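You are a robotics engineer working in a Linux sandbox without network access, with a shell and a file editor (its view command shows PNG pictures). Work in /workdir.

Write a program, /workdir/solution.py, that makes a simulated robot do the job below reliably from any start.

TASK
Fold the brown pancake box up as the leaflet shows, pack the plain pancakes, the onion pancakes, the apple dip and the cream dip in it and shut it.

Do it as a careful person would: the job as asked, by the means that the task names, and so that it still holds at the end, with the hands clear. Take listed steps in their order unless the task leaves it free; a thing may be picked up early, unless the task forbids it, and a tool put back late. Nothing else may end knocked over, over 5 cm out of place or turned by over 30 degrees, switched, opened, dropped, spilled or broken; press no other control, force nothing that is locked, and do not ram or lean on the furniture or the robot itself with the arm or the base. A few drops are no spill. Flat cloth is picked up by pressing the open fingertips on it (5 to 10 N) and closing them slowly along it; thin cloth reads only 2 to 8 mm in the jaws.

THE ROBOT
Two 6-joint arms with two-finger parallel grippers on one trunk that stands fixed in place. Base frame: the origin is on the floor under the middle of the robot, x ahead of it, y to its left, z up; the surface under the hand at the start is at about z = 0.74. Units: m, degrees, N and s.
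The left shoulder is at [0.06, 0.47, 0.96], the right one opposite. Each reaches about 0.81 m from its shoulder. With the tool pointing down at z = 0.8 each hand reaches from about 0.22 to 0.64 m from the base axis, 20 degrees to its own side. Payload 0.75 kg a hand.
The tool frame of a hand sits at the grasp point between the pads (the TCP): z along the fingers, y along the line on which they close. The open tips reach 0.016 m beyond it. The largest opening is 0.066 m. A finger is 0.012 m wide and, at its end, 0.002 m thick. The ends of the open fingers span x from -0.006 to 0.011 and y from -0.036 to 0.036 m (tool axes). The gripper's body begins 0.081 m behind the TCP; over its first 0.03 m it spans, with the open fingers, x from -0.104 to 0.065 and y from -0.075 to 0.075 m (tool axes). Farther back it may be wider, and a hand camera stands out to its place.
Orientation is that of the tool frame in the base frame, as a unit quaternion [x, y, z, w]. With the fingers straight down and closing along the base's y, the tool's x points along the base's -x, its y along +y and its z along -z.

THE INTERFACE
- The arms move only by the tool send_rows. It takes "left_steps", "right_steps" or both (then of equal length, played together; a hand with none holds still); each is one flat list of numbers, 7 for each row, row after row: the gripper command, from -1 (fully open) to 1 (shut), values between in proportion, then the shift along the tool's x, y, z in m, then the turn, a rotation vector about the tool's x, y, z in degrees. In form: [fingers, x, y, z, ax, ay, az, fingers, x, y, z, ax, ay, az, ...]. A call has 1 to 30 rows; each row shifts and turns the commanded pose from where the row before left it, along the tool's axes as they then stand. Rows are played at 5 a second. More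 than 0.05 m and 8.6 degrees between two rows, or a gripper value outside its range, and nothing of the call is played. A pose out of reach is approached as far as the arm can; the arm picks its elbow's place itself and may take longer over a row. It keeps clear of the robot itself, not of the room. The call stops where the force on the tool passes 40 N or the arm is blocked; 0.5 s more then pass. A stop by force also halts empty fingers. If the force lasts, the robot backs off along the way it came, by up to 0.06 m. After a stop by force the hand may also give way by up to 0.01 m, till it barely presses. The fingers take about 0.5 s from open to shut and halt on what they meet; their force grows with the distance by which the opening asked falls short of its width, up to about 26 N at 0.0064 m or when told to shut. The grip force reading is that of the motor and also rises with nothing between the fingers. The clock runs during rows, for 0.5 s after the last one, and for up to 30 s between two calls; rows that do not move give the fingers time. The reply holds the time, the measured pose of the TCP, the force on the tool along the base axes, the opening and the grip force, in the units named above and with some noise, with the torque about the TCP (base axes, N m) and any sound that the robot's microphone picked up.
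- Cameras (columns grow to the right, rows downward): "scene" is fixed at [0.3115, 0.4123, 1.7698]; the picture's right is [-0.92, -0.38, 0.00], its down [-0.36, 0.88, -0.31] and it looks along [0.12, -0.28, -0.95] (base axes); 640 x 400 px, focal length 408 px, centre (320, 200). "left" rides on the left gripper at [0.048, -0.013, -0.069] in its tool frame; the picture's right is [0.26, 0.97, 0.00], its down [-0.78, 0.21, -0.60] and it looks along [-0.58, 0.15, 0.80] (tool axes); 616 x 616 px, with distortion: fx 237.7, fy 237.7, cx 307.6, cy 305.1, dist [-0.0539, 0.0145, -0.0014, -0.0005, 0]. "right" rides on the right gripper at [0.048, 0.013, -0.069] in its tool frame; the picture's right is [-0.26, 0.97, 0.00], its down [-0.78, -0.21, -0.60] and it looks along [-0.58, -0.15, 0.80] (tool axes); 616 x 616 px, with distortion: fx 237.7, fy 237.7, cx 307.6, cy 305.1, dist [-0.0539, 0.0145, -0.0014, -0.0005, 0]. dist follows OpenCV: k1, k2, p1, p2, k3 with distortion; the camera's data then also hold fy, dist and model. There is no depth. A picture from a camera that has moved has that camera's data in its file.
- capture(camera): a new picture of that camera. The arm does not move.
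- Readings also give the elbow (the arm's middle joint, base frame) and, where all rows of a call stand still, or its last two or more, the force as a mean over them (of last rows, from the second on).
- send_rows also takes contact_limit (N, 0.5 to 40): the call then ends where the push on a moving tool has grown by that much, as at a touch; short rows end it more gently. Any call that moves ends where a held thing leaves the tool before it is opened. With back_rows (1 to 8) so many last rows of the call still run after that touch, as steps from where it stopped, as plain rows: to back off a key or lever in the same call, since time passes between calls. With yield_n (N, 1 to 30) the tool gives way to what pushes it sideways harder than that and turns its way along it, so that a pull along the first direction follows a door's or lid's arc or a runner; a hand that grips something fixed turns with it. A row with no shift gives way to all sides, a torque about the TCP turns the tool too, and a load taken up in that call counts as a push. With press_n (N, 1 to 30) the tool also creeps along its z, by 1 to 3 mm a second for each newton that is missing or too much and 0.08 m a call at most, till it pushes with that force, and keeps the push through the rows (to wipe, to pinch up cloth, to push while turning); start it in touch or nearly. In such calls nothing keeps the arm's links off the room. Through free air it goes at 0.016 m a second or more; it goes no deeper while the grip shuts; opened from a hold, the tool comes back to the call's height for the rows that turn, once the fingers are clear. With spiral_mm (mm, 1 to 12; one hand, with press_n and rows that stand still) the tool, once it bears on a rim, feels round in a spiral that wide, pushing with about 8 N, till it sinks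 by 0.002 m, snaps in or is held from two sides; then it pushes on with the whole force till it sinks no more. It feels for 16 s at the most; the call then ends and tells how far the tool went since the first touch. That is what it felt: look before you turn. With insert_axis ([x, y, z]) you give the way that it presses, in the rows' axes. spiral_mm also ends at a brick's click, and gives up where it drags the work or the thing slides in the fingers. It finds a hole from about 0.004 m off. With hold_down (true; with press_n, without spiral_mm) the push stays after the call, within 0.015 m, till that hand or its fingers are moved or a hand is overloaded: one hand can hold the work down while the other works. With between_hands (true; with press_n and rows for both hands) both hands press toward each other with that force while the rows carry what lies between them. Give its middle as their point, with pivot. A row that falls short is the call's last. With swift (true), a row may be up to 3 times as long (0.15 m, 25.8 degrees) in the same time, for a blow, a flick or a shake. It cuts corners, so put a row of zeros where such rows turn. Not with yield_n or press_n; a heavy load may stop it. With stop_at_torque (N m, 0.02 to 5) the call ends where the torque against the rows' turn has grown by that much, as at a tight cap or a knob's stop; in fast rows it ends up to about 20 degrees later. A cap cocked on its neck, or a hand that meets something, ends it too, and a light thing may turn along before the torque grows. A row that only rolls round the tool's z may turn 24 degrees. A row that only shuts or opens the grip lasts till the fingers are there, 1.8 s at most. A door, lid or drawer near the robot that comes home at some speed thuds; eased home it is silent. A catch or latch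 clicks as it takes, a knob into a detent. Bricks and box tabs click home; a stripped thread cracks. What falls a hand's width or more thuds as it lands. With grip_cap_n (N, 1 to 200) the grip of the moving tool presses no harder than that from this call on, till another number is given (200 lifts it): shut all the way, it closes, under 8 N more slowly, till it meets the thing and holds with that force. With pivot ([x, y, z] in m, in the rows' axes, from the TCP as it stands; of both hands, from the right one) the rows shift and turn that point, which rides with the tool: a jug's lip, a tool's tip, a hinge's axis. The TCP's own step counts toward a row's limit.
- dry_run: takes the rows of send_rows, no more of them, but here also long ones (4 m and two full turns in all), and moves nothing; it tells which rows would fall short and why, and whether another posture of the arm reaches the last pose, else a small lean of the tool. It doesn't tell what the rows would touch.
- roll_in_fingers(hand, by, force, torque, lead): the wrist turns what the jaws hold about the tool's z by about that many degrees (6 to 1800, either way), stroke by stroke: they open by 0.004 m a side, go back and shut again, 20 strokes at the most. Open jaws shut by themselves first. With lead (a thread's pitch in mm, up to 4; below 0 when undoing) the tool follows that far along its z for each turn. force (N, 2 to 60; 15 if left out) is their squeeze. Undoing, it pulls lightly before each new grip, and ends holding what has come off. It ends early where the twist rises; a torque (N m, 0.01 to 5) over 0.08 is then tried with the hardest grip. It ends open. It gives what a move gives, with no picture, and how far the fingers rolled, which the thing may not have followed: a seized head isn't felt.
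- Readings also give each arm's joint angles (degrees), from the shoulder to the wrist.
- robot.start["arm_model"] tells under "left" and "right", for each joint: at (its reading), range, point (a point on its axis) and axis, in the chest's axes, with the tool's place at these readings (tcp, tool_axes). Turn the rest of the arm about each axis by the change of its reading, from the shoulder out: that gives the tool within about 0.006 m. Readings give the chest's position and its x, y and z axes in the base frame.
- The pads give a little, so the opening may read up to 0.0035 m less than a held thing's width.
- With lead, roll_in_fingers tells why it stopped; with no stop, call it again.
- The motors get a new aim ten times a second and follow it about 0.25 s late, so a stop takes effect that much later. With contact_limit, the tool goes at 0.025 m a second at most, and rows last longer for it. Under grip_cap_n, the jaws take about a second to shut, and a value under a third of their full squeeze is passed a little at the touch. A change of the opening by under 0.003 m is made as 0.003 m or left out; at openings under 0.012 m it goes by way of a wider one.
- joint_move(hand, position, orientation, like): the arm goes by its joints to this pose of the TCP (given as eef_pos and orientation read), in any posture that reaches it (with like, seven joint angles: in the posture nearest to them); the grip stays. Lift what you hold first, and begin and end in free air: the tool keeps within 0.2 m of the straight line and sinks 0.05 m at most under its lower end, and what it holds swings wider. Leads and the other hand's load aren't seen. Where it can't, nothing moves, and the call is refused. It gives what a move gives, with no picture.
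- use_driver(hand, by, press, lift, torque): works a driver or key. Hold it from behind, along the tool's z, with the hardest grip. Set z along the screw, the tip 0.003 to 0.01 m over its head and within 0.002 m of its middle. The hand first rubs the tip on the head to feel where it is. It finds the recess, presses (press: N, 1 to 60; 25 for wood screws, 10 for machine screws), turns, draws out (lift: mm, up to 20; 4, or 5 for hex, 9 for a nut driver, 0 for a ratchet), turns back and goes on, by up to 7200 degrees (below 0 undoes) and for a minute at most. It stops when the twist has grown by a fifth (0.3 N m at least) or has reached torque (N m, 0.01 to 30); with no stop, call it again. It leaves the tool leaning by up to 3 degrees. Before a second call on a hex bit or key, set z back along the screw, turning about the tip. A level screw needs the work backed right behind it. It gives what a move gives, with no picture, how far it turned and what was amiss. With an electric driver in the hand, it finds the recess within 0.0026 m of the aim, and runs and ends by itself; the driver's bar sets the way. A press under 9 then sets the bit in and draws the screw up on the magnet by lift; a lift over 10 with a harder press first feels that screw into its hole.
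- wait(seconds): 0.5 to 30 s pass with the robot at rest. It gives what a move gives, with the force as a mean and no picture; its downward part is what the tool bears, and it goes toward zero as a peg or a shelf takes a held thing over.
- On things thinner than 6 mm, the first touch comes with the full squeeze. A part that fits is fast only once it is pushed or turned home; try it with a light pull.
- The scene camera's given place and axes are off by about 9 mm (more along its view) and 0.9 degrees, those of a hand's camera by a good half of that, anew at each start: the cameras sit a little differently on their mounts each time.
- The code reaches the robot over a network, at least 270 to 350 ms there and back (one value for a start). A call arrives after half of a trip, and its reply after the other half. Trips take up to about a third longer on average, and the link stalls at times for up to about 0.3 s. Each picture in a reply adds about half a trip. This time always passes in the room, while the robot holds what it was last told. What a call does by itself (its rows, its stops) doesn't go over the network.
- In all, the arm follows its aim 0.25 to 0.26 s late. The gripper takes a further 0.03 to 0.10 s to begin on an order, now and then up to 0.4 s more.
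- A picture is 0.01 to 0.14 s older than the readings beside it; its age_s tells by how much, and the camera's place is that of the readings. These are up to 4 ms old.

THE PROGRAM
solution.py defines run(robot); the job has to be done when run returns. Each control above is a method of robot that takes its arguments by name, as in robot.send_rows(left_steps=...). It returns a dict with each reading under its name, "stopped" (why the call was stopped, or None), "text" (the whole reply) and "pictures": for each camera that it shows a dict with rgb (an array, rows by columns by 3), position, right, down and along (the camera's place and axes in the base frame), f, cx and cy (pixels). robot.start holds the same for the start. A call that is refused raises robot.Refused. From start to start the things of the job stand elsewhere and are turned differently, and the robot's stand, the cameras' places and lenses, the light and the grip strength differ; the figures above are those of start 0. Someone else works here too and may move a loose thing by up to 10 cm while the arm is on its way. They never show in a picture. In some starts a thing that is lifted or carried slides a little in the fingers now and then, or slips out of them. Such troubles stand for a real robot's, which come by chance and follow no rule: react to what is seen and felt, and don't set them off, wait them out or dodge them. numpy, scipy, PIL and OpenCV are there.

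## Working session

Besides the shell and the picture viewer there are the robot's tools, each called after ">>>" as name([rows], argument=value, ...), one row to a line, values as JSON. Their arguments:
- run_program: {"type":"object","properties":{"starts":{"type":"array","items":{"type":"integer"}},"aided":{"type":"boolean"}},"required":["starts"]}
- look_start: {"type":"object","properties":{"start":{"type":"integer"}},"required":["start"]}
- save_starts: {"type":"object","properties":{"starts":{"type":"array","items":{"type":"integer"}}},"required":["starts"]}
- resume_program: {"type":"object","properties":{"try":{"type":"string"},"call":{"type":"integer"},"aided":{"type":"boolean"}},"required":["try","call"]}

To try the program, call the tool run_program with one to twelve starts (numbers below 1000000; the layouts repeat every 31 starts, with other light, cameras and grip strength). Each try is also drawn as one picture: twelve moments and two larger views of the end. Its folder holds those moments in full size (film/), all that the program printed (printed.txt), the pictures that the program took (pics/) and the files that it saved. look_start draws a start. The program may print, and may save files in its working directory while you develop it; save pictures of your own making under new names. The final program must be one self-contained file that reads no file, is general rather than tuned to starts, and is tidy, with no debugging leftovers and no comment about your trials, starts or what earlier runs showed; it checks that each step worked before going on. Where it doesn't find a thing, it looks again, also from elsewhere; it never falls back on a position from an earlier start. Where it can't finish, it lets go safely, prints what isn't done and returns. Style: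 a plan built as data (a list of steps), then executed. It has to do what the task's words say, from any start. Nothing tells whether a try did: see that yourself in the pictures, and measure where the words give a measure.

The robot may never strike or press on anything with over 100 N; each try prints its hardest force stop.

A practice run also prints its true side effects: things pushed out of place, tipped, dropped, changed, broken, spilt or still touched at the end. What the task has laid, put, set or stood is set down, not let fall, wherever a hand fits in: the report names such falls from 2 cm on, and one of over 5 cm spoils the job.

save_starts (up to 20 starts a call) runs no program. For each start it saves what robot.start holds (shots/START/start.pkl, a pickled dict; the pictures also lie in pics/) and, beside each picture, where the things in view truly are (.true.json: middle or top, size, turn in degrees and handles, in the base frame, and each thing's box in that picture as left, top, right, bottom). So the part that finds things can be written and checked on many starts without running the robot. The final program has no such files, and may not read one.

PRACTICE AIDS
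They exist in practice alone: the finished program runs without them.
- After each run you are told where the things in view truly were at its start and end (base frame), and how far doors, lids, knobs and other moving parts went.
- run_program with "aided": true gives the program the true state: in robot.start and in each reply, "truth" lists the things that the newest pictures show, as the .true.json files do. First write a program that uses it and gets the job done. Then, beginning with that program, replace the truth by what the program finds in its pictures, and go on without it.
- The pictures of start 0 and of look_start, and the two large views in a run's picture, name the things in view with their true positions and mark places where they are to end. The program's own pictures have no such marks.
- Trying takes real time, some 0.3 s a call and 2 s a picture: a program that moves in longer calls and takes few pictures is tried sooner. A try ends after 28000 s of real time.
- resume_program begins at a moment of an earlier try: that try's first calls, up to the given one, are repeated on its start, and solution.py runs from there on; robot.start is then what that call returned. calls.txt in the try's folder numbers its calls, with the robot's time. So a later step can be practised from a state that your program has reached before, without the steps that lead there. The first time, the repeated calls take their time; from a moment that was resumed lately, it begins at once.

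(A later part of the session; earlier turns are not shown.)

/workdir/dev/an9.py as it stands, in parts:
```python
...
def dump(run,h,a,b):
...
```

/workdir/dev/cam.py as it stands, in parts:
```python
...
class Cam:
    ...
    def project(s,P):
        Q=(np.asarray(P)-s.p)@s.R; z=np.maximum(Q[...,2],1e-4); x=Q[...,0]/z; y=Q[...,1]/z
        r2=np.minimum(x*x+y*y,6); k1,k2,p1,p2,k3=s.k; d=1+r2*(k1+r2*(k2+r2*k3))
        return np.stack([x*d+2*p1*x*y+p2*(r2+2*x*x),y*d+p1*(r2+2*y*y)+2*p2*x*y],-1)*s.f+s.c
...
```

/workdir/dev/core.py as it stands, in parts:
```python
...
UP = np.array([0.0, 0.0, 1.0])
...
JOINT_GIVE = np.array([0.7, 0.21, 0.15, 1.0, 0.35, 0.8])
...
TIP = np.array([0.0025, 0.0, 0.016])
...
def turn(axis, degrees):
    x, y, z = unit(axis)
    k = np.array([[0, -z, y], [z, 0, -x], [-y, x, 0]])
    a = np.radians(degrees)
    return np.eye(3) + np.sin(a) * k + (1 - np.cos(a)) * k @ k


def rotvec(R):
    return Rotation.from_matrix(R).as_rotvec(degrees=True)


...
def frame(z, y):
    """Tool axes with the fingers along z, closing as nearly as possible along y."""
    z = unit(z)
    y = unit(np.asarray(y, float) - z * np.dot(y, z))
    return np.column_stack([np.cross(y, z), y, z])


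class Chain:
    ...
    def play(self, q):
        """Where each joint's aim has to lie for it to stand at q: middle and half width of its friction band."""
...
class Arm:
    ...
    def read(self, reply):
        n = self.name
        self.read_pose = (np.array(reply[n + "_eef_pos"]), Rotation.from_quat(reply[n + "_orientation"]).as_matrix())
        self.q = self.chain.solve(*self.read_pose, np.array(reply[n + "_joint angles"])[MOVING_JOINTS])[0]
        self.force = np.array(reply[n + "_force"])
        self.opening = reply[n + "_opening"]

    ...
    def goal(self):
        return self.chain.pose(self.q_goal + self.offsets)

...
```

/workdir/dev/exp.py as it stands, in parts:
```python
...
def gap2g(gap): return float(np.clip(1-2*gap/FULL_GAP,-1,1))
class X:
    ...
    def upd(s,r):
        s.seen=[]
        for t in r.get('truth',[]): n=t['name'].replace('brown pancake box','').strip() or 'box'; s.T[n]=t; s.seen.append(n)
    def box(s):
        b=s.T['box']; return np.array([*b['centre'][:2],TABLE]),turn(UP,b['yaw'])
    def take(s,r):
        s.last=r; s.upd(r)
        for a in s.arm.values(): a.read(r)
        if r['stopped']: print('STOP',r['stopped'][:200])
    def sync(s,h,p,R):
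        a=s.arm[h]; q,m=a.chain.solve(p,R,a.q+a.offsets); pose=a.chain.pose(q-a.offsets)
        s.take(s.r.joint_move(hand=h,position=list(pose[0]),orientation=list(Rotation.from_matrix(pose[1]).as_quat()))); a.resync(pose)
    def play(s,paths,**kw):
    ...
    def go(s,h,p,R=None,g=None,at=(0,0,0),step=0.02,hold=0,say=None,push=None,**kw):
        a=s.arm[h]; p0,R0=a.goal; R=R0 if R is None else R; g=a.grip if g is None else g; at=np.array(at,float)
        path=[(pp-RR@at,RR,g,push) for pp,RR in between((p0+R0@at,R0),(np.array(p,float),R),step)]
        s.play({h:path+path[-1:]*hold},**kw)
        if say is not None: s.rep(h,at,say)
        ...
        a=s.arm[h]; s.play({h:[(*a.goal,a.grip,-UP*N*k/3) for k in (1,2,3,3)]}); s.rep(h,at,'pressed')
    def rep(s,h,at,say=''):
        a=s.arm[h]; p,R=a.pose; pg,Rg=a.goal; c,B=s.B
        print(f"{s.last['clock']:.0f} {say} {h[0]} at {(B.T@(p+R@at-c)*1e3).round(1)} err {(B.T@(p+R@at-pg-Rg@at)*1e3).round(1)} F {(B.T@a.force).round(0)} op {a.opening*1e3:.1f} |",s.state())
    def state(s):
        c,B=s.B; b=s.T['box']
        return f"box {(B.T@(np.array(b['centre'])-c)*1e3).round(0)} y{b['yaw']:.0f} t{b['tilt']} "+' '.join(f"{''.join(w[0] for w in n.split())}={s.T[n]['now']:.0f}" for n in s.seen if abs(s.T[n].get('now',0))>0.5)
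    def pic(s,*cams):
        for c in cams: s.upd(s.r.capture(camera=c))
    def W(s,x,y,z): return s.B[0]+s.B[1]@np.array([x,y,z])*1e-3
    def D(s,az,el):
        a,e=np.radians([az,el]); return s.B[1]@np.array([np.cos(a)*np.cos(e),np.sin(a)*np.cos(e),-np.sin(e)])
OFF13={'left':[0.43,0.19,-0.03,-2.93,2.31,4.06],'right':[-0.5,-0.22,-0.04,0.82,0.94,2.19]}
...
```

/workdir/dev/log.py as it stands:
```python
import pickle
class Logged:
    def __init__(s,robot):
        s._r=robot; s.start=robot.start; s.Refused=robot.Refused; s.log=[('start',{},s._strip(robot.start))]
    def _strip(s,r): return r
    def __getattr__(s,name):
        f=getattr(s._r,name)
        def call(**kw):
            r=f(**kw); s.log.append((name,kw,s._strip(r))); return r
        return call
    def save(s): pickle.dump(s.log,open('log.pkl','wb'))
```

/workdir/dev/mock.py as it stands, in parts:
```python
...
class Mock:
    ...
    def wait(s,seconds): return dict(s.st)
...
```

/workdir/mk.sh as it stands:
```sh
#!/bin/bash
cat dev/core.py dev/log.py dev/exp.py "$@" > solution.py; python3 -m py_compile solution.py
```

>>> run_program(starts=[13], aided=true)

```text
start 13: the program ran to its end; ended at 57 s after 25 calls; force stops 0; side effects: cake box is still touched; picture: runs/015_start13/film.png
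truly, at the start (base frame, m): brown pancake box middle [0.341, 0.166, 0.741], turned -86.0 degrees; plain pancakes middle [0.478, -0.209, 0.757], turned 86.0 degrees; brown pancake box inside top [0.345, 0.166, 0.743], turned -86.0 degrees; onion pancakes middle [0.578, -0.133, 0.757], turned 86.0 degrees; apple dip middle [0.483, -0.127, 0.757], turned 86.0 degrees; cream dip middle [0.573, -0.215, 0.757], turned 86.0 degrees; brown pancake box right front ear middle [0.251, 0.028, 0.741], turned to -0.0 degrees (shut 90.0, open 0.0); brown pancake box front wall middle [0.241, 0.159, 0.741], turned to 0.0 degrees (shut 90.0, open 0.0); brown pancake box right outer wall middle [0.35, 0.031, 0.741], turned to 0.0 degrees (shut 90.0, open 0.0); brown pancake box right wall top middle [0.352, -0.004, 0.741], turned to 0.0 degrees (shut 90.0, open 0.0); small red tray middle [0.528, -0.171, 0.746], turned 86.0 degrees; brown pancake box right inner wall middle [0.355, -0.038, 0.741], turned to 0.0 degrees (shut 90.0, open 0.0); brown pancake box right back ear middle [0.449, 0.042, 0.741], turned to 0.0 degrees (shut 90.0, open 0.0); brown pancake box back wall middle [0.441, 0.172, 0.741], turned to -0.0 degrees (shut 90.0, open 0.0); brown pancake box left front ear middle [0.233, 0.29, 0.741], turned to -0.0 degrees (shut 90.0, open 0.0); brown pancake box left outer wall middle [0.332, 0.3, 0.741], turned to 0.0 degrees (shut 90.0, open 0.0)
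truly, at the end (base frame, m): brown pancake box middle [0.341, 0.166, 0.741], turned -86.0 degrees; plain pancakes middle [0.478, -0.209, 0.757], turned 86.0 degrees; brown pancake box inside top [0.345, 0.167, 0.743], turned -86.0 degrees; onion pancakes middle [0.578, -0.133, 0.757], turned 86.0 degrees; apple dip middle [0.483, -0.127, 0.757], turned 86.0 degrees; cream dip middle [0.573, -0.215, 0.757], turned 86.0 degrees; brown pancake box right outer wall middle [0.35, 0.032, 0.741], turned to 0.0 degrees (shut 90.0, open 0.0); brown pancake box right wall top middle [0.353, -0.003, 0.741], turned to -0.0 degrees (shut 90.0, open 0.0); brown pancake box right front ear middle [0.251, 0.029, 0.741], turned to 0.0 degrees (shut 90.0, open 0.0); brown pancake box left back ear middle [0.431, 0.304, 0.743], turned to 3.4 degrees (shut 90.0, open 0.0); brown pancake box front wall middle [0.241, 0.16, 0.741], turned to 0.0 degrees (shut 90.0, open 0.0); brown pancake box right back ear middle [0.449, 0.042, 0.742], turned to 0.0 degrees (shut 90.0, open 0.0); brown pancake box back wall middle [0.442, 0.173, 0.741], turned to 0.0 degrees (shut 90.0, open 0.0); brown pancake box right inner wall middle [0.355, -0.037, 0.741], turned to -0.0 degrees (shut 90.0, open 0.0); brown pancake box left lid wing middle [0.534, 0.295, 0.742], turned to 0.0 degrees (shut 90.0, open 0.0); brown pancake box left outer wall middle [0.332, 0.301, 0.741], turned to -0.0 degrees (shut 90.0, open 0.0)
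truly, parts that move: brown pancake box right front ear turns from 90 (shut) to 0 (open) degrees: -0 at the start, -0 to -0 on the way, 0 at the end; brown pancake box front wall turns from 90 (shut) to 0 (open) degrees: 0 at the start, 0 to 0 on the way, 0 at the end; brown pancake box right outer wall turns from 90 (shut) to 0 (open) degrees: 0 at the start, 0 to 0 on the way, 0 at the end; brown pancake box right wall top turns from 90 (shut) to 0 (open) degrees: 0 at the start, 0 to 0 on the way, -0 at the end; brown pancake box right inner wall turns from 90 (shut) to 0 (open) degrees: 0 at the start, 0 to 0 on the way, -0 at the end; brown pancake box right back ear turns from 90 (shut) to 0 (open) degrees: 0 at the start, 0 to 0 on the way, 0 at the end; brown pancake box back wall turns from 90 (shut) to 0 (open) degrees: -0 at the start, -0 to -0 on the way, 0 at the end; brown pancake box left front ear turns from 90 (shut) to 0 (open) degrees: -0 at the start, -0 to -0 on the way, -0 at the end
10  r at [60.8 -0.8  5.7] err [ 0.8 -0.8 -1.3] F [11. -7.  5.] op 50.0 | box [0. 0. 1.] y-86 t0 
13 pressed r at [59.3  0.   4.4] err [-0.7  0.   1.4] F [-3.  3. 18.] op 50.0 | box [-1.  0.  1.] y-86 t0 
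80 -0.7 4
19 down l at [-173.5   91.5    0.5] err [ 0.5 -0.5  0.2] F [-2. -7.  5.] op 40.0 | box [0. 0. 1.] y-86 t0 
21 near l at [-168.5   92.6   -0.1] err [-1.   0.6  0.6] F [-3. -8.  4.] op 40.2 | box [0. 0. 1.] y-86 t0 
22 in l at [-167.8   93.1   -0.2] err [-0.3  1.1  0.5] F [-4. -2.  2.] op 40.7 | box [ 1. -0.  1.] y-86 t0 
23 arc 4 l at [-167.9   92.7    3.5] err [-0.5  0.7 -0.5] F [-3.  3. -8.] op 40.7 | box [ 1. -0.  1.] y-86 t0 lbe=3
25 arc 10 l at [-167.2   92.8   10. ] err [-0.7  0.8 -1. ] F [-2.  5. -7.] op 40.9 | box [ 1. -0.  1.] y-86 t0 lbe=9
26 arc 20 l at [-164.7   92.9   20.7] err [-1.3  0.9 -1.6] F [-3.  4. -7.] op 40.7 | box [ 1. -0.  1.] y-86 t0 lbe=18
28 arc 30 l at [-153.    86.8   31.2] err [ 5.4 -5.2 -1.9] F [ 0.  1. -8.] op 40.0 | box [ 1. -0.  1.] y-86 t0 lbe=3
30 arc 40 l at [-147.3   88.6   41.4] err [ 4.4 -3.4 -1.3] F [ 0. -0. -9.] op 40.0 | box [ 1. -0.  1.] y-86 t0 lbe=3
32 arc 50 l at [-139.6   87.7   48.7] err [ 3.8 -4.3 -2.3] F [ 1.  0. -7.] op 40.0 | box [ 1. -0.  1.] y-86 t0 lbe=3
34 arc 60 l at [-131.8   88.1   54.1] err [ 2.  -3.9 -3.7] F [ 1.  1. -7.] op 40.0 | box [ 1. -0.  1.] y-86 t0 lbe=3
36 arc 70 l at [-122.9   89.2   60.5] err [ 0.2 -2.8 -2.2] F [-2. -3. -3.] op 40.0 | box [ 1. -0.  1.] y-86 t0 lbe=3
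37 arc 80 l at [-112.4   89.    62.6] err [-0.6 -3.  -3.2] F [-7. -8.  2.] op 40.0 | box [ 1. -0.  1.] y-86 t0 lbe=3
40 off l at [-115.1   90.6   93.2] err [-0.1 -1.4 -1.8] F [ 3.  2. -7.] op 40.0 | box [ 1. -0.  1.] y-86 t0 lbe=3
box [ 1. -0.  1.] y-86 t0 lbe=3
box [ 1. -0.  1.] y-86 t0 lbe=3
```

```bash
cd /workdir
cat > dev/e6.py <<'E'
def main(robot):
    x=X(robot,OFF13); x.B=x.box()
    x.sync('left',x.W(-50,-50,200),frame(-UP,[0,1,0]))
    X0=-25; gap=0.060; g=gap2g(gap)
    inw=x.D(90,0); ax=x.D(0,0)
    def Rt(t): return turn(ax,-t)@frame(-UP,inw)     # t>0: outer finger rises
    L=TIP+[0,-gap/2,0]; H=TIP+[0,gap/2,0]
    x.go('left',x.W(X0,-139,40),Rt(-8),at=L,g=g)
    x.pic('left')
    x.go('left',x.W(X0,-139,3),at=L,step=0.004,say='down')
    x.go('left',x.W(X0,-137,0),at=L,step=0.002,say='down')
    x.go('left',x.W(X0,-128,0),at=L,step=0.002,say='in')
    x.go('left',x.W(X0,-128,0),Rt(-3),at=L,step=0.002,say='level')
    a=x.arm['left']
    x.play({'left':[(*a.goal,g,-UP*10*k/3) for k in (1,2,3,3)]}); x.rep('left',L,'pressed')
    x.play({'left':[(*a.goal,1,-UP*10)]*5},grip_cap_n=5); x.rep('left',L,'closed')
    p0,R0=a.goal; c=x.W(X0,-66,1.5)
    def arc(a0,a1):
        x.play({'left':[(c+turn(ax,-t)@(p0-c),turn(ax,-t)@R0,1,-UP*10) for t in np.linspace(a0,a1,int(abs(a1-a0)/2.5)+1)[1:]]}); x.rep('left',L,f'arc {a1}')
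    for t in range(0,50,10): arc(t,t+10)
    x.pic('left')
    x.play({'left':[(*a.goal,-1,-UP*5)]*3}); x.rep('left',L,'open')
    x.go('left',a.goal[0]+UP*0.01-a.goal[1][:,2]*0.03,step=0.005,say='off')
    x.upd(robot.wait(seconds=10)); print(x.state()); x.pic('left')
E
./mk.sh dev/e6.py && python3 dev/mock.py 13 | tail -3
```

```text
26 off l at [-21.6 -49.8  72.6] err [0.9 3.1 5.2] F [0. 1. 0.] op 66.0 | box [0. 0. 1.] y-86 t0 
box [0. 0. 1.] y-86 t0 
calls 14 clock 25.800000000000004
```

>>> run_program(starts=[13], aided=true)

```text
start 13: the program ran to its end; ended at 42 s after 19 calls; force stops 0; side effects: none; picture: runs/016_start13/film.png
truly, at the start (base frame, m): brown pancake box middle [0.341, 0.166, 0.741], turned -86.0 degrees; plain pancakes middle [0.478, -0.209, 0.757], turned 86.0 degrees; brown pancake box inside top [0.345, 0.166, 0.743], turned -86.0 degrees; onion pancakes middle [0.578, -0.133, 0.757], turned 86.0 degrees; apple dip middle [0.483, -0.127, 0.757], turned 86.0 degrees; cream dip middle [0.573, -0.215, 0.757], turned 86.0 degrees; brown pancake box right front ear middle [0.251, 0.028, 0.741], turned to -0.0 degrees (shut 90.0, open 0.0); brown pancake box front wall middle [0.241, 0.159, 0.741], turned to 0.0 degrees (shut 90.0, open 0.0); brown pancake box right outer wall middle [0.35, 0.031, 0.741], turned to 0.0 degrees (shut 90.0, open 0.0); brown pancake box right wall top middle [0.352, -0.004, 0.741], turned to 0.0 degrees (shut 90.0, open 0.0); small red tray middle [0.528, -0.171, 0.746], turned 86.0 degrees; brown pancake box right inner wall middle [0.355, -0.038, 0.741], turned to 0.0 degrees (shut 90.0, open 0.0); brown pancake box right back ear middle [0.449, 0.042, 0.741], turned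 to 0.0 degrees (shut 90.0, open 0.0); brown pancake box back wall middle [0.441, 0.172, 0.741], turned to -0.0 degrees (shut 90.0, open 0.0); brown pancake box left front ear middle [0.233, 0.29, 0.741], turned to -0.0 degrees (shut 90.0, open 0.0); brown pancake box left outer wall middle [0.332, 0.3, 0.741], turned to 0.0 degrees (shut 90.0, open 0.0)
truly, at the end (base frame, m): brown pancake box middle [0.341, 0.166, 0.741], turned -86.0 degrees; plain pancakes middle [0.478, -0.209, 0.757], turned 86.0 degrees; onion pancakes middle [0.578, -0.133, 0.757], turned 86.0 degrees; apple dip middle [0.483, -0.127, 0.757], turned 86.0 degrees; cream dip middle [0.573, -0.215, 0.757], turned 86.0 degrees; brown pancake box front wall middle [0.241, 0.159, 0.741], turned to 0.0 degrees (shut 90.0, open 0.0); brown pancake box left outer wall middle [0.332, 0.3, 0.741], turned to 0.0 degrees (shut 90.0, open 0.0); brown pancake box left front ear middle [0.233, 0.29, 0.741], turned to -0.0 degrees (shut 90.0, open 0.0); brown pancake box back wall middle [0.441, 0.172, 0.741], turned to -0.0 degrees (shut 90.0, open 0.0); brown pancake box left wall top middle [0.329, 0.335, 0.741], turned to 0.0 degrees (shut 90.0, open 0.0); brown pancake box left back ear middle [0.431, 0.303, 0.741], turned to 0.0 degrees (shut 90.0, open 0.0); brown pancake box right outer wall middle [0.35, 0.031, 0.741], turned to 0.0 degrees (shut 90.0, open 0.0); brown pancake box right front ear middle [0.251, 0.028, 0.741], turned to -0.0 degrees (shut 90.0, open 0.0); brown pancake box left inner wall middle [0.327, 0.369, 0.741], turned to 0.0 degrees (shut 90.0, open 0.0); brown pancake box right wall top middle [0.352, -0.004, 0.741], turned to 0.0 degrees (shut 90.0, open 0.0); brown pancake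 box right back ear middle [0.449, 0.042, 0.741], turned to 0.0 degrees (shut 90.0, open 0.0)
truly, parts that move: brown pancake box right front ear turns from 90 (shut) to 0 (open) degrees: -0 at the start, -0 to -0 on the way, -0 at the end; brown pancake box front wall turns from 90 (shut) to 0 (open) degrees: 0 at the start, 0 to 0 on the way, 0 at the end; brown pancake box right outer wall turns from 90 (shut) to 0 (open) degrees: 0 at the start, 0 to 0 on the way, 0 at the end; brown pancake box right wall top turns from 90 (shut) to 0 (open) degrees: 0 at the start, 0 to 0 on the way, 0 at the end; brown pancake box right inner wall turns from 90 (shut) to 0 (open) degrees: 0 at the start, 0 to 0 on the way, 0 at the end; brown pancake box right back ear turns from 90 (shut) to 0 (open) degrees: 0 at the start, 0 to 0 on the way, 0 at the end; brown pancake box back wall turns from 90 (shut) to 0 (open) degrees: -0 at the start, -0 to -0 on the way, -0 at the end; brown pancake box left front ear turns from 90 (shut) to 0 (open) degrees: -0 at the start, -0 to -0 on the way, -0 at the end
7 down l at [ -24.4 -131.6   50.6] err [ 0.6  7.4 47.6] F [1. 0. 4.] op 60.1 | box [0. 0. 1.] y-86 t0 
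8 down l at [ -25.9 -128.3   46.6] err [-0.9  8.7 46.6] F [-7. -4.  4.] op 60.1 | box [0. 0. 1.] y-86 t0 
10 in l at [ -25.7 -119.2   46.6] err [-0.7  8.8 46.6] F [-7. -3.  3.] op 60.1 | box [0. 0. 1.] y-86 t0 
11 level l at [ -26.3 -119.4   46.4] err [-1.3  8.6 46.4] F [-7. -4.  2.] op 60.1 | box [0. 0. 1.] y-86 t0 
13 pressed l at [ -30.3 -122.4   43.1] err [-5.3  5.6 43.1] F [0. 1. 4.] op 60.1 | box [0. 0. 1.] y-86 t0 
18 closed l at [ -32.2 -123.2   41.6] err [-7.2  4.8 41.6] F [0. 1. 1.] op 0.0 | box [0. 0. 1.] y-86 t0 
20 arc 10 l at [ -30.7 -121.7   52.3] err [-5.7  5.6 41.5] F [-6. -5.  2.] op 0.0 | box [0. 0. 1.] y-86 t0 
22 arc 20 l at [ -31.8 -118.5   62.6] err [-6.8  6.2 41.3] F [-6. -5.  3.] op 0.0 | box [0. 0. 1.] y-86 t0 
23 arc 30 l at [ -31.4 -113.8   70.2] err [-6.4  6.6 39. ] F [-6. -5.  2.] op 0.0 | box [0. 0. 1.] y-86 t0 
25 arc 40 l at [ -32.1 -106.7   79.8] err [-7.1  7.8 39.6] F [-5. -6.  3.] op 0.0 | box [0. 0. 1.] y-86 t0 
26 arc 50 l at [ -32.2 -100.9   86.1] err [-7.2  6.1 38.1] F [-5. -8.  4.] op 0.0 | box [0. 0. 1.] y-86 t0 
28 open l at [-30.  -98.8  88.9] err [-5.   8.2 40.9] F [ 1.  1. -6.] op 65.9 | box [0. 0. 1.] y-86 t0 
31 off l at [-35.3 -43.9 111.6] err [-12.8   9.   44.1] F [ 2.  0. -8.] op 65.9 | box [0. 0. 1.] y-86 t0 
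box [0. 0. 1.] y-86 t0
```

```bash
cd /workdir && python3 - <<'E'
import pickle,numpy as np
L=pickle.load(open('runs/016_start13/log.pkl','rb'))
for n,k,r in L[:5]:
    print(n,{a:(np.round(b,3) if len(np.ravel(b))<8 else len(b)//7) for a,b in k.items() if not isinstance(b,str)}); print(r.get('text','')[:700].replace('\n',' | '))
E
```

```text
start {}
clock: 0.0 | left_eef_pos: [0.2765, 0.0827, 1.0573] | left_orientation: [0.002, 1.0, 0.007, -0.003] | left_force: [0.7, -0.3, 0.2] | left_moment: [0.01, 0.0, -0.02] | left_opening: 0.0659 | left_grasp_force: 0.0 | left_joint angles: [60.8, 17.8, 0.0, 66.5, 0.0, 96.6, 60.5] | left_elbow: [0.1319, 0.3399, 1.2271] | right_eef_pos: [0.3642, -0.2036, 1.044] | right_orientation: [-0.002, 1.0, -0.005, -0.005] | right_force: [0.2, 0.0, 0.8] | right_moment: [-0.06, 0.05, -0.02] | right_opening: 0.0659 | right_grasp_force: 0.1 | right_joint angles: [41.2, 9.3, 0.0, 81.2, 0.0, 90.4, 41.0] | right_elbow: [0.141, -0.3989, 1.246] | chest position: [-0.0001, 0.0001, 0.96] | chest axes: [[1.0, 0.0004, 0.0], [-0.0004, 1.0, 0.0], [0.0, 0.0, 1.0
joint_move {'position': array([0.288, 0.202, 0.941]), 'orientation': array([ 0.021,  0.999, -0.032, -0.002])}
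clock: 1.8 | left_eef_pos: [0.2866, 0.2028, 0.9331] | left_orientation: [0.021, 1.0, -0.021, -0.012] | left_force: [7.2, -8.6, -0.3] | left_moment: [0.26, 0.05, -0.02] | left_opening: 0.0659 | left_grasp_force: 0.1 | left_joint angles: [48.2, 2.8, 0.0, 111.6, 2.9, 64.8, 44.6] | left_elbow: [0.1091, 0.4149, 1.2568] | right_eef_pos: [0.3643, -0.2037, 1.0441] | right_orientation: [-0.002, 1.0, -0.005, -0.005] | right_force: [-3.4, -3.5, -2.9] | right_moment: [0.19, -0.09, 0.0] | right_opening: 0.0659 | right_grasp_force: 0.1 | right_joint angles: [41.2, 9.3, 0.0, 81.1, 0.0, 90.4, 41.0] | right_elbow: [0.141, -0.3989, 1.246] | chest position: [-0.0001, 0.0001, 0.96] | chest axes: [[1.0, 0.0, 0.0], [0.0, 1.0, 0.0], [0.0, 0.0, 1.0]]
send_rows {'left_steps': 15}
clock: 5.4 | left_eef_pos: [0.2357, 0.176, 0.8152] | left_orientation: [0.633, 0.772, 0.025, 0.053] | left_force: [0.0, -0.4, 4.6] | left_moment: [0.22, 0.12, 0.08] | left_opening: 0.0601 | left_grasp_force: 0.0 | left_joint angles: [62.0, 13.3, 0.0, 125.1, -8.2, 37.3, -10.4] | left_elbow: [0.1201, 0.3581, 1.2381] | left hand out of reach, approached as far as the arm can: row 14 (row 14: the arm would meet the robot's body; short by 0.005 m and 3.0 degrees) | right_eef_pos: [0.3643, -0.2037, 1.0443] | right_orientation: [-0.002, 1.0, -0.005, -0.005] | right_force: [-2.3, -2.7, -2.0] | right_moment: [0.17, -0.11, 0.01] | right_opening: 0.0659 | right_grasp_force: 0.0 | right_joint angles: [41.2, 9.4, 0.0, 81.1, 0.0, 90.4, 
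capture {}
taken
send_rows {'left_steps': 10}
clock: 7.1 | left_eef_pos: [0.2348, 0.1762, 0.811] | left_orientation: [0.636, 0.77, 0.024, 0.054] | left_force: [0.5, -1.3, 4.1] | left_moment: [0.2, 0.17, 0.08] | left_opening: 0.0601 | left_grasp_force: 0.0 | left_joint angles: [62.2, 13.9, 0.0, 125.4, -8.4, 36.4, -10.4] | left_elbow: [0.1209, 0.355, 1.237] | left hand out of reach, approached as far as the arm can: row 2 (row 2: the arm would meet the robot's body; short by 0.004 m and 0.0 degrees) | right_eef_pos: [0.3644, -0.2037, 1.0444] | right_orientation: [-0.002, 1.0, -0.005, -0.005] | right_force: [-2.7, -2.4, -1.6] | right_moment: [0.17, -0.08, 0.03] | right_opening: 0.0659 | right_grasp_force: 0.1 | right_joint angles: [41.2, 9.4, 0.0, 81.1, 0.0, 90.4, 41.0] | 
```

```bash
cd /workdir && cat > dev/e7.py <<'E'
import re
def main(robot):
    x=X(robot); x.B=x.box()
    x.sync('left',np.array([0.4,0.25,0.9]),frame(-UP,[0,1,0]))
    a=x.arm['left']; out=[]
    def probe(name,y,z,R):
        p0,R0=a.aim; rows=[]
        P=[(np.array([0.36,y,0.86]),R)]+[(np.array([0.30-0.006*k,y,z]),R) for k in range(29)]
        for p,Rr in P:
            rows+=[-1,*(R0.T@(p-p0)),*rotvec(R0.T@Rr)]; p0,R0=p,Rr
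        t=robot.dry_run(left_steps=[float(v) for v in rows])['text']
        m=re.search(r'row (\d+)',t)
        print(name,y,z,'x',None if not m else round(0.30-0.006*(int(m.group(1))-2),3),t[:150] if not out else re.findall(r'row \d+: [^;]*',t)[:1]); out.append(t)
    for y in (0.0,0.16,0.3,0.45):
        for roll in (0,90,-90,180):
            probe(f'down roll {roll}',y,0.756,turn(UP,roll)@frame(-UP,[0,1,0]))
    for z in (0.78,0.81,0.84):
        for roll in (0,90): probe(f'down roll {roll}',0.16,z,turn(UP,roll)@frame(-UP,[0,1,0]))
    for t in (-30,-15,15,30,45):
        for roll in (0,90): probe(f'tilt {t} roll {roll}',0.16,0.756,turn([0,1,0],t)@turn(UP,roll)@frame(-UP,[0,1,0]))
    pickle.dump(out,open('dry.pkl','wb'))
E
./mk.sh dev/e7.py
```

```text
(no output)
```

>>> run_program(starts=[13], aided=true)

```text
start 13: the program ran to its end; ended at 12 s after 33 calls; force stops 0; side effects: none; picture: runs/017_start13/film.png
truly, at the start (base frame, m): brown pancake box middle [0.341, 0.166, 0.741], turned -86.0 degrees; plain pancakes middle [0.478, -0.209, 0.757], turned 86.0 degrees; brown pancake box inside top [0.345, 0.166, 0.743], turned -86.0 degrees; onion pancakes middle [0.578, -0.133, 0.757], turned 86.0 degrees; apple dip middle [0.483, -0.127, 0.757], turned 86.0 degrees; cream dip middle [0.573, -0.215, 0.757], turned 86.0 degrees; brown pancake box right front ear middle [0.251, 0.028, 0.741], turned to -0.0 degrees (shut 90.0, open 0.0); brown pancake box front wall middle [0.241, 0.159, 0.741], turned to 0.0 degrees (shut 90.0, open 0.0); brown pancake box right outer wall middle [0.35, 0.031, 0.741], turned to 0.0 degrees (shut 90.0, open 0.0); brown pancake box right wall top middle [0.352, -0.004, 0.741],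 turned to 0.0 degrees (shut 90.0, open 0.0); small red tray middle [0.528, -0.171, 0.746], turned 86.0 degrees; brown pancake box right inner wall middle [0.355, -0.038, 0.741], turned to 0.0 degrees (shut 90.0, open 0.0); brown pancake box right back ear middle [0.449, 0.042, 0.741], turned to 0.0 degrees (shut 90.0, open 0.0); brown pancake box back wall middle [0.441, 0.172, 0.741], turned to -0.0 degrees (shut 90.0, open 0.0); brown pancake box left front ear middle [0.233, 0.29, 0.741], turned to -0.0 degrees (shut 90.0, open 0.0); brown pancake box left outer wall middle [0.332, 0.3, 0.741], turned to 0.0 degrees (shut 90.0, open 0.0)
truly, at the end (base frame, m): brown pancake box middle [0.341, 0.166, 0.741], turned -86.0 degrees; plain pancakes middle [0.478, -0.209, 0.757], turned 86.0 degrees; brown pancake box inside top [0.345, 0.166, 0.743], turned -86.0 degrees; onion pancakes middle [0.578, -0.133, 0.757], turned 86.0 degrees; apple dip middle [0.483, -0.127, 0.757], turned 86.0 degrees; cream dip middle [0.573, -0.215, 0.757], turned 86.0 degrees; brown pancake box left back ear middle [0.431, 0.303, 0.741], turned to 0.0 degrees (shut 90.0, open 0.0); brown pancake box left outer wall middle [0.332, 0.3, 0.741], turned to 0.0 degrees (shut 90.0, open 0.0); brown pancake box back wall middle [0.441, 0.172, 0.741], turned to -0.0 degrees (shut 90.0, open 0.0); brown pancake box left wall top middle [0.329, 0.335, 0.741], turned to 0.0 degrees (shut 90.0, open 0.0); brown pancake box left inner wall middle [0.327, 0.369, 0.741], turned to 0.0 degrees (shut 90.0, open 0.0); brown pancake box left lid wing middle [0.534, 0.295, 0.741], turned to 0.0 degrees (shut 90.0, open 0.0); brown pancake box lid middle [0.54, 0.179, 0.741], turned to 0.0 degrees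 (shut 90.0, open 0.0); brown pancake box left front ear middle [0.233, 0.29, 0.741], turned to -0.0 degrees (shut 90.0, open 0.0); brown pancake box front wall middle [0.241, 0.159, 0.741], turned to 0.0 degrees (shut 90.0, open 0.0); brown pancake box right back ear middle [0.449, 0.042, 0.741], turned to 0.0 degrees (shut 90.0, open 0.0)
truly, parts that move: brown pancake box right front ear turns from 90 (shut) to 0 (open) degrees: -0 at the start, -0 to -0 on the way, -0 at the end; brown pancake box front wall turns from 90 (shut) to 0 (open) degrees: 0 at the start, 0 to 0 on the way, 0 at the end; brown pancake box right outer wall turns from 90 (shut) to 0 (open) degrees: 0 at the start, 0 to 0 on the way, 0 at the end; brown pancake box right wall top turns from 90 (shut) to 0 (open) degrees: 0 at the start, 0 to 0 on the way, 0 at the end; brown pancake box right inner wall turns from 90 (shut) to 0 (open) degrees: 0 at the start, 0 to 0 on the way, 0 at the end; brown pancake box right back ear turns from 90 (shut) to 0 (open) degrees: 0 at the start, 0 to 0 on the way, 0 at the end; brown pancake box back wall turns from 90 (shut) to 0 (open) degrees: -0 at the start, -0 to -0 on the way, -0 at the end; brown pancake box left front ear turns from 90 (shut) to 0 (open) degrees: -0 at the start, -0 to -0 on the way, -0 at the end
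0.0 0.756 x 0.246 ["row 11: the arm would meet the robot's body"]
down roll -90 0.0 0.756 x 0.246 ["row 11: the arm would meet the robot's body"]
down roll 180 0.0 0.756 x 0.306 ['row 1: joint 6 at its end (1 is at the shoulder)']
down roll 0 0.16 0.756 x 0.234 ["row 13: the arm would meet the robot's body"]
down roll 90 0.16 0.756 x 0.246 ["row 11: the arm would meet the robot's body"]
down roll -90 0.16 0.756 x 0.246 ["row 11: the arm would meet the robot's body"]
down roll 180 0.16 0.756 x 0.306 ['row 1: joint 6 at its end (1 is at the shoulder)']
down roll 0 0.3 0.756 x 0.234 ["row 13: the arm would meet the robot's body"]
down roll 90 0.3 0.756 x 0.246 ["row 11: the arm would meet the robot's body"]
down roll -90 0.3 0.756 x 0.246 ["row 11: the arm would meet the robot's body"]
down roll 180 0.3 0.756 x 0.306 ['row 1: joint 6 at its end (1 is at the shoulder)']
down roll 0 0.45 0.756 x 0.234 ["row 13: the arm would meet the robot's body"]
down roll 90 0.45 0.756 x 0.246 ["row 11: the arm would meet the robot's body"]
down roll -90 0.45 0.756 x 0.246 ["row 11: the arm would meet the robot's body"]
down roll 180 0.45 0.756 x 0.306 ['row 1: joint 6 at its end (1 is at the shoulder)']
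down roll 0 0.16 0.78 x 0.198 ["row 19: the arm would meet the robot's body"]
down roll 90 0.16 0.78 x 0.234 ["row 13: the arm would meet the robot's body"]
down roll 0 0.16 0.81 x 0.192 ["row 20: the arm would meet the robot's body"]
down roll 90 0.16 0.81 x 0.222 ["row 15: the arm would meet the robot's body"]
down roll 0 0.16 0.84 x 0.186 ["row 21: the arm would meet the robot's body"]
down roll 90 0.16 0.84 x 0.21 ["row 17: the arm would meet the robot's body"]
tilt -30 roll 0 0.16 0.756 x 0.27 ["row 7: the arm would meet the robot's body"]
tilt -30 roll 90 0.16 0.756 x 0.3 ['row 2: joint 6 at its end (1 is at the shoulder)']
tilt -15 roll 0 0.16 0.756 x 0.258 ["row 9: the arm would meet the robot's body"]
tilt -15 roll 90 0.16 0.756 x 0.27 ["row 7: the arm would meet the robot's body"]
tilt 15 roll 0 0.16 0.756 x 0.186 ["row 21: the arm would meet the robot's body"]
tilt 15 roll 90 0.16 0.756 x 0.222 ["row 15: the arm would meet the robot's body"]
tilt 30 roll 0 0.16 0.756 x 0.18 ["row 22: the arm would meet the robot's body"]
tilt 30 roll 90 0.16 0.756 x 0.21 ["row 17: the arm would meet the robot's body"]
tilt 45 roll 0 0.16 0.756 x 0.174 ["row 23: the arm would meet the robot's body"]
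tilt 45 roll 90 0.16 0.756 x 0.204 ["row 18: the arm would meet the robot's body"]
```

```bash
cd /workdir
cat > dev/rect.py <<'E'
import sys,pickle,numpy as np,cv2,json
sys.path.insert(0,'dev'); from cam import Cam
tiles=[]
for n in map(int,sys.argv[1:]):
    st=pickle.load(open(f'shots/{n}/start.pkl','rb')); C=Cam(st['pictures']['scene'])
    xs=np.arange(1.0,0.05,-0.003); ys=np.arange(0.85,-0.5,-0.003); P=np.stack([*np.meshgrid(xs,ys,indexing='ij'),np.full((len(xs),len(ys)),0.74)],-1)
    uv=C.project(P).astype(np.float32); im=cv2.remap(C.rgb,uv[...,0],uv[...,1],cv2.INTER_LINEAR)[...,::-1].copy()
    im=np.clip(im*(110/np.median(im[im>10])),0,255).astype(np.uint8)
    for x in np.arange(0.1,1,0.1):
        for y in np.arange(-0.4,0.85,0.1): cv2.circle(im,(int((0.85-y)/0.003),int((1-x)/0.003)),2 if abs(y)<.01 else 1,(255,255,0) if abs(x-.5)>.01 else (0,0,255),-1)
    cv2.putText(im,str(n),(5,20),0,0.7,(0,255,255),2); tiles.append(im)
while len(tiles)%4: tiles.append(0*tiles[0])
cv2.imwrite('/tmp/m.png',np.vstack([np.hstack(tiles[i:i+4]) for i in range(0,len(tiles),4)]))
E
python3 dev/rect.py 0 1 2 3 4 5 6 7 8 9 10 11 12 13 14 15 16 17 18 19
```

```text
(no output)
```

View /tmp/m.png

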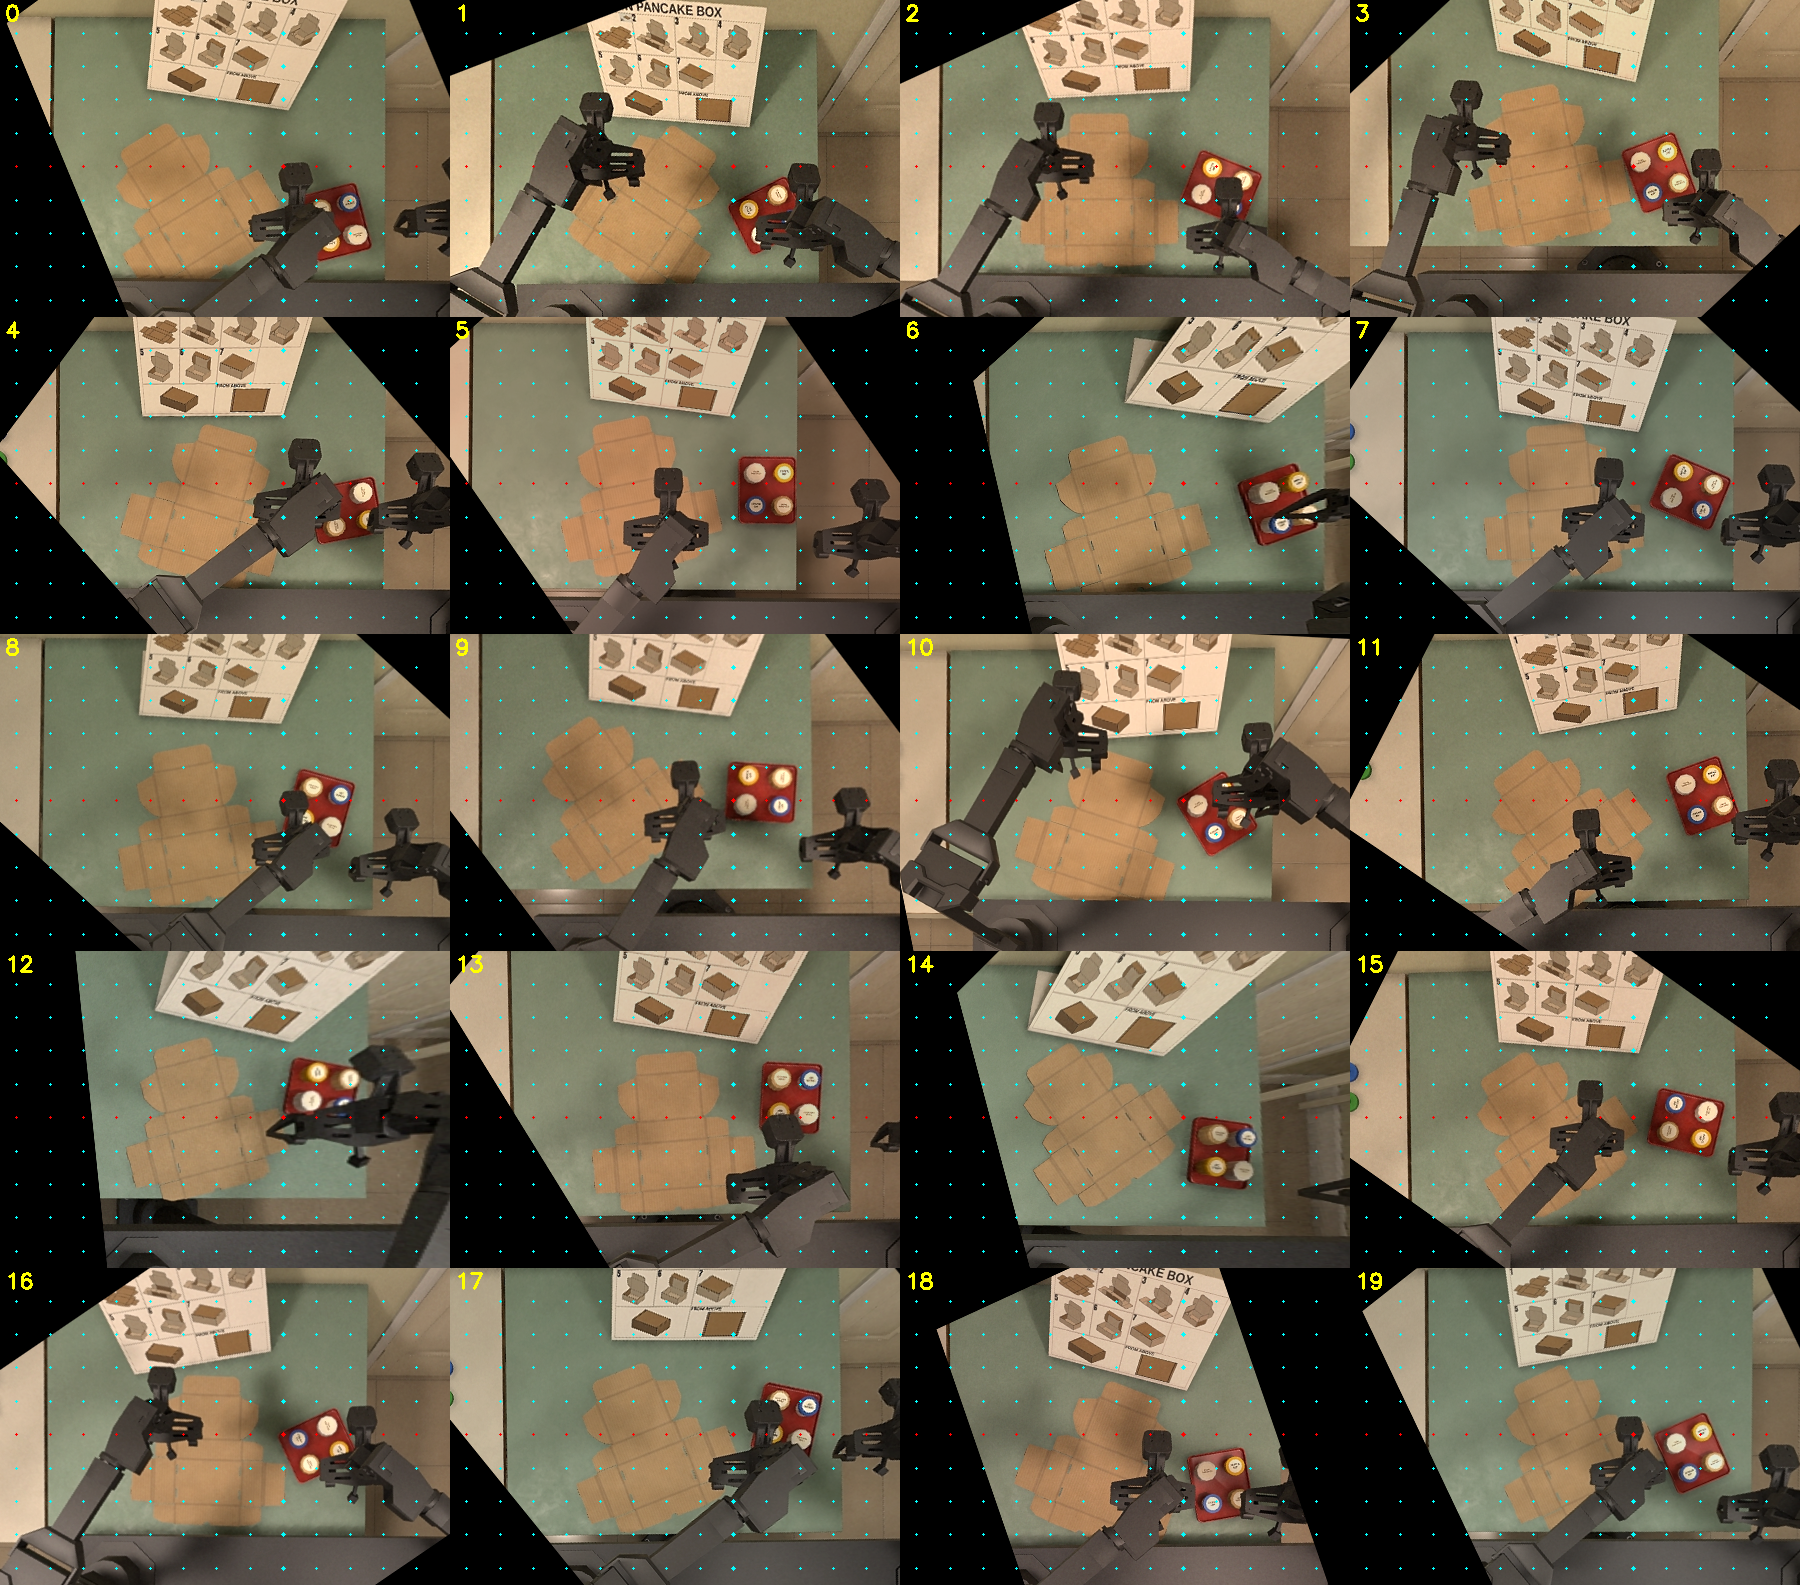

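```bash
cd /workdir && python3 - <<'E'
s=open('dev/exp.py').read()
s=s.replace("""        if r['stopped']: print('STOP',r['stopped'][:200])
""","""        if r['stopped']: print('STOP',r['stopped'][:200])
        for l in r.get('text','').splitlines():
            if 'reach' in l or 'sound' in l or 'click' in l or 'heard' in l: print('NOTE',l[:200])
""")
s=s.replace("""    def rep(s,h""","""    def pinch(s,h,edge,inw,r,angle,gap=0.060,side=1,N=10,cap=5,over=3,step=10):
        x=s; a=s.arm[h]; g=gap2g(gap); ax=np.cross(inw,UP)
        def Rt(t): return turn(ax,-t)@frame(-UP,inw*side)
        L=TIP+[0,-gap/2*side,0]
        x.go(h,edge-inw*0.008+UP*0.04,Rt(-8),at=L,g=g); x.pic(h)
        x.go(h,edge-inw*0.008+UP*0.003,at=L,step=0.006)
        x.go(h,edge-inw*0.006,at=L,step=0.002,say='down')
        x.go(h,edge+inw*over*1e-3,at=L,step=0.002,say='in')
        x.go(h,edge+inw*over*1e-3,Rt(-3),at=L,step=0.002)
        x.play({h:[(*a.goal,g,-UP*N*k/3) for k in (1,2,3,3)]}); x.rep(h,L,'pressed')
        x.play({h:[(*a.goal,1,-UP*N)]*5},grip_cap_n=cap); x.rep(h,L,'closed')
        p0,R0=a.goal; c=edge+inw*(r+over*1e-3)+UP*0.0015
        for t0 in range(0,angle,step):
            x.play({h:[(c+turn(ax,-t)@(p0-c),turn(ax,-t)@R0,1,-UP*N) for t in np.linspace(t0,t0+step,int(step/2.5)+1)[1:]]}); x.rep(h,L,f'arc {t0+step}')
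        x.pic(h)
        x.play({h:[(*a.goal,-1,-UP*5)]*3},grip_cap_n=200); x.rep(h,L,'open')
        x.go(h,a.goal[0]+UP*0.01-a.goal[1][:,2]*0.03,step=0.005,say='off')
    def rep(s,h""")
open('dev/exp.py','w').write(s)
E
cat > dev/e6.py <<'E'
def main(robot):
    x=X(robot,OFF13); x.B=x.box()
    x.sync('left',x.W(-50,50,200),frame(-UP,[0,1,0]))
    x.pinch('left',x.W(-167,92,0),x.D(0,0),0.065,50,side=-1)
    x.upd(robot.wait(seconds=10)); print(x.state()); x.pic('left')
E
./mk.sh dev/e6.py && python3 dev/mock.py 13 | tail -3
```

```text
24 off l at [-84.6  95.4  76.3] err [3.2 0.9 6.6] F [0. 1. 0.] op 66.0 | box [0. 0. 1.] y-86 t0 
box [0. 0. 1.] y-86 t0 
calls 14 clock 24.0
```

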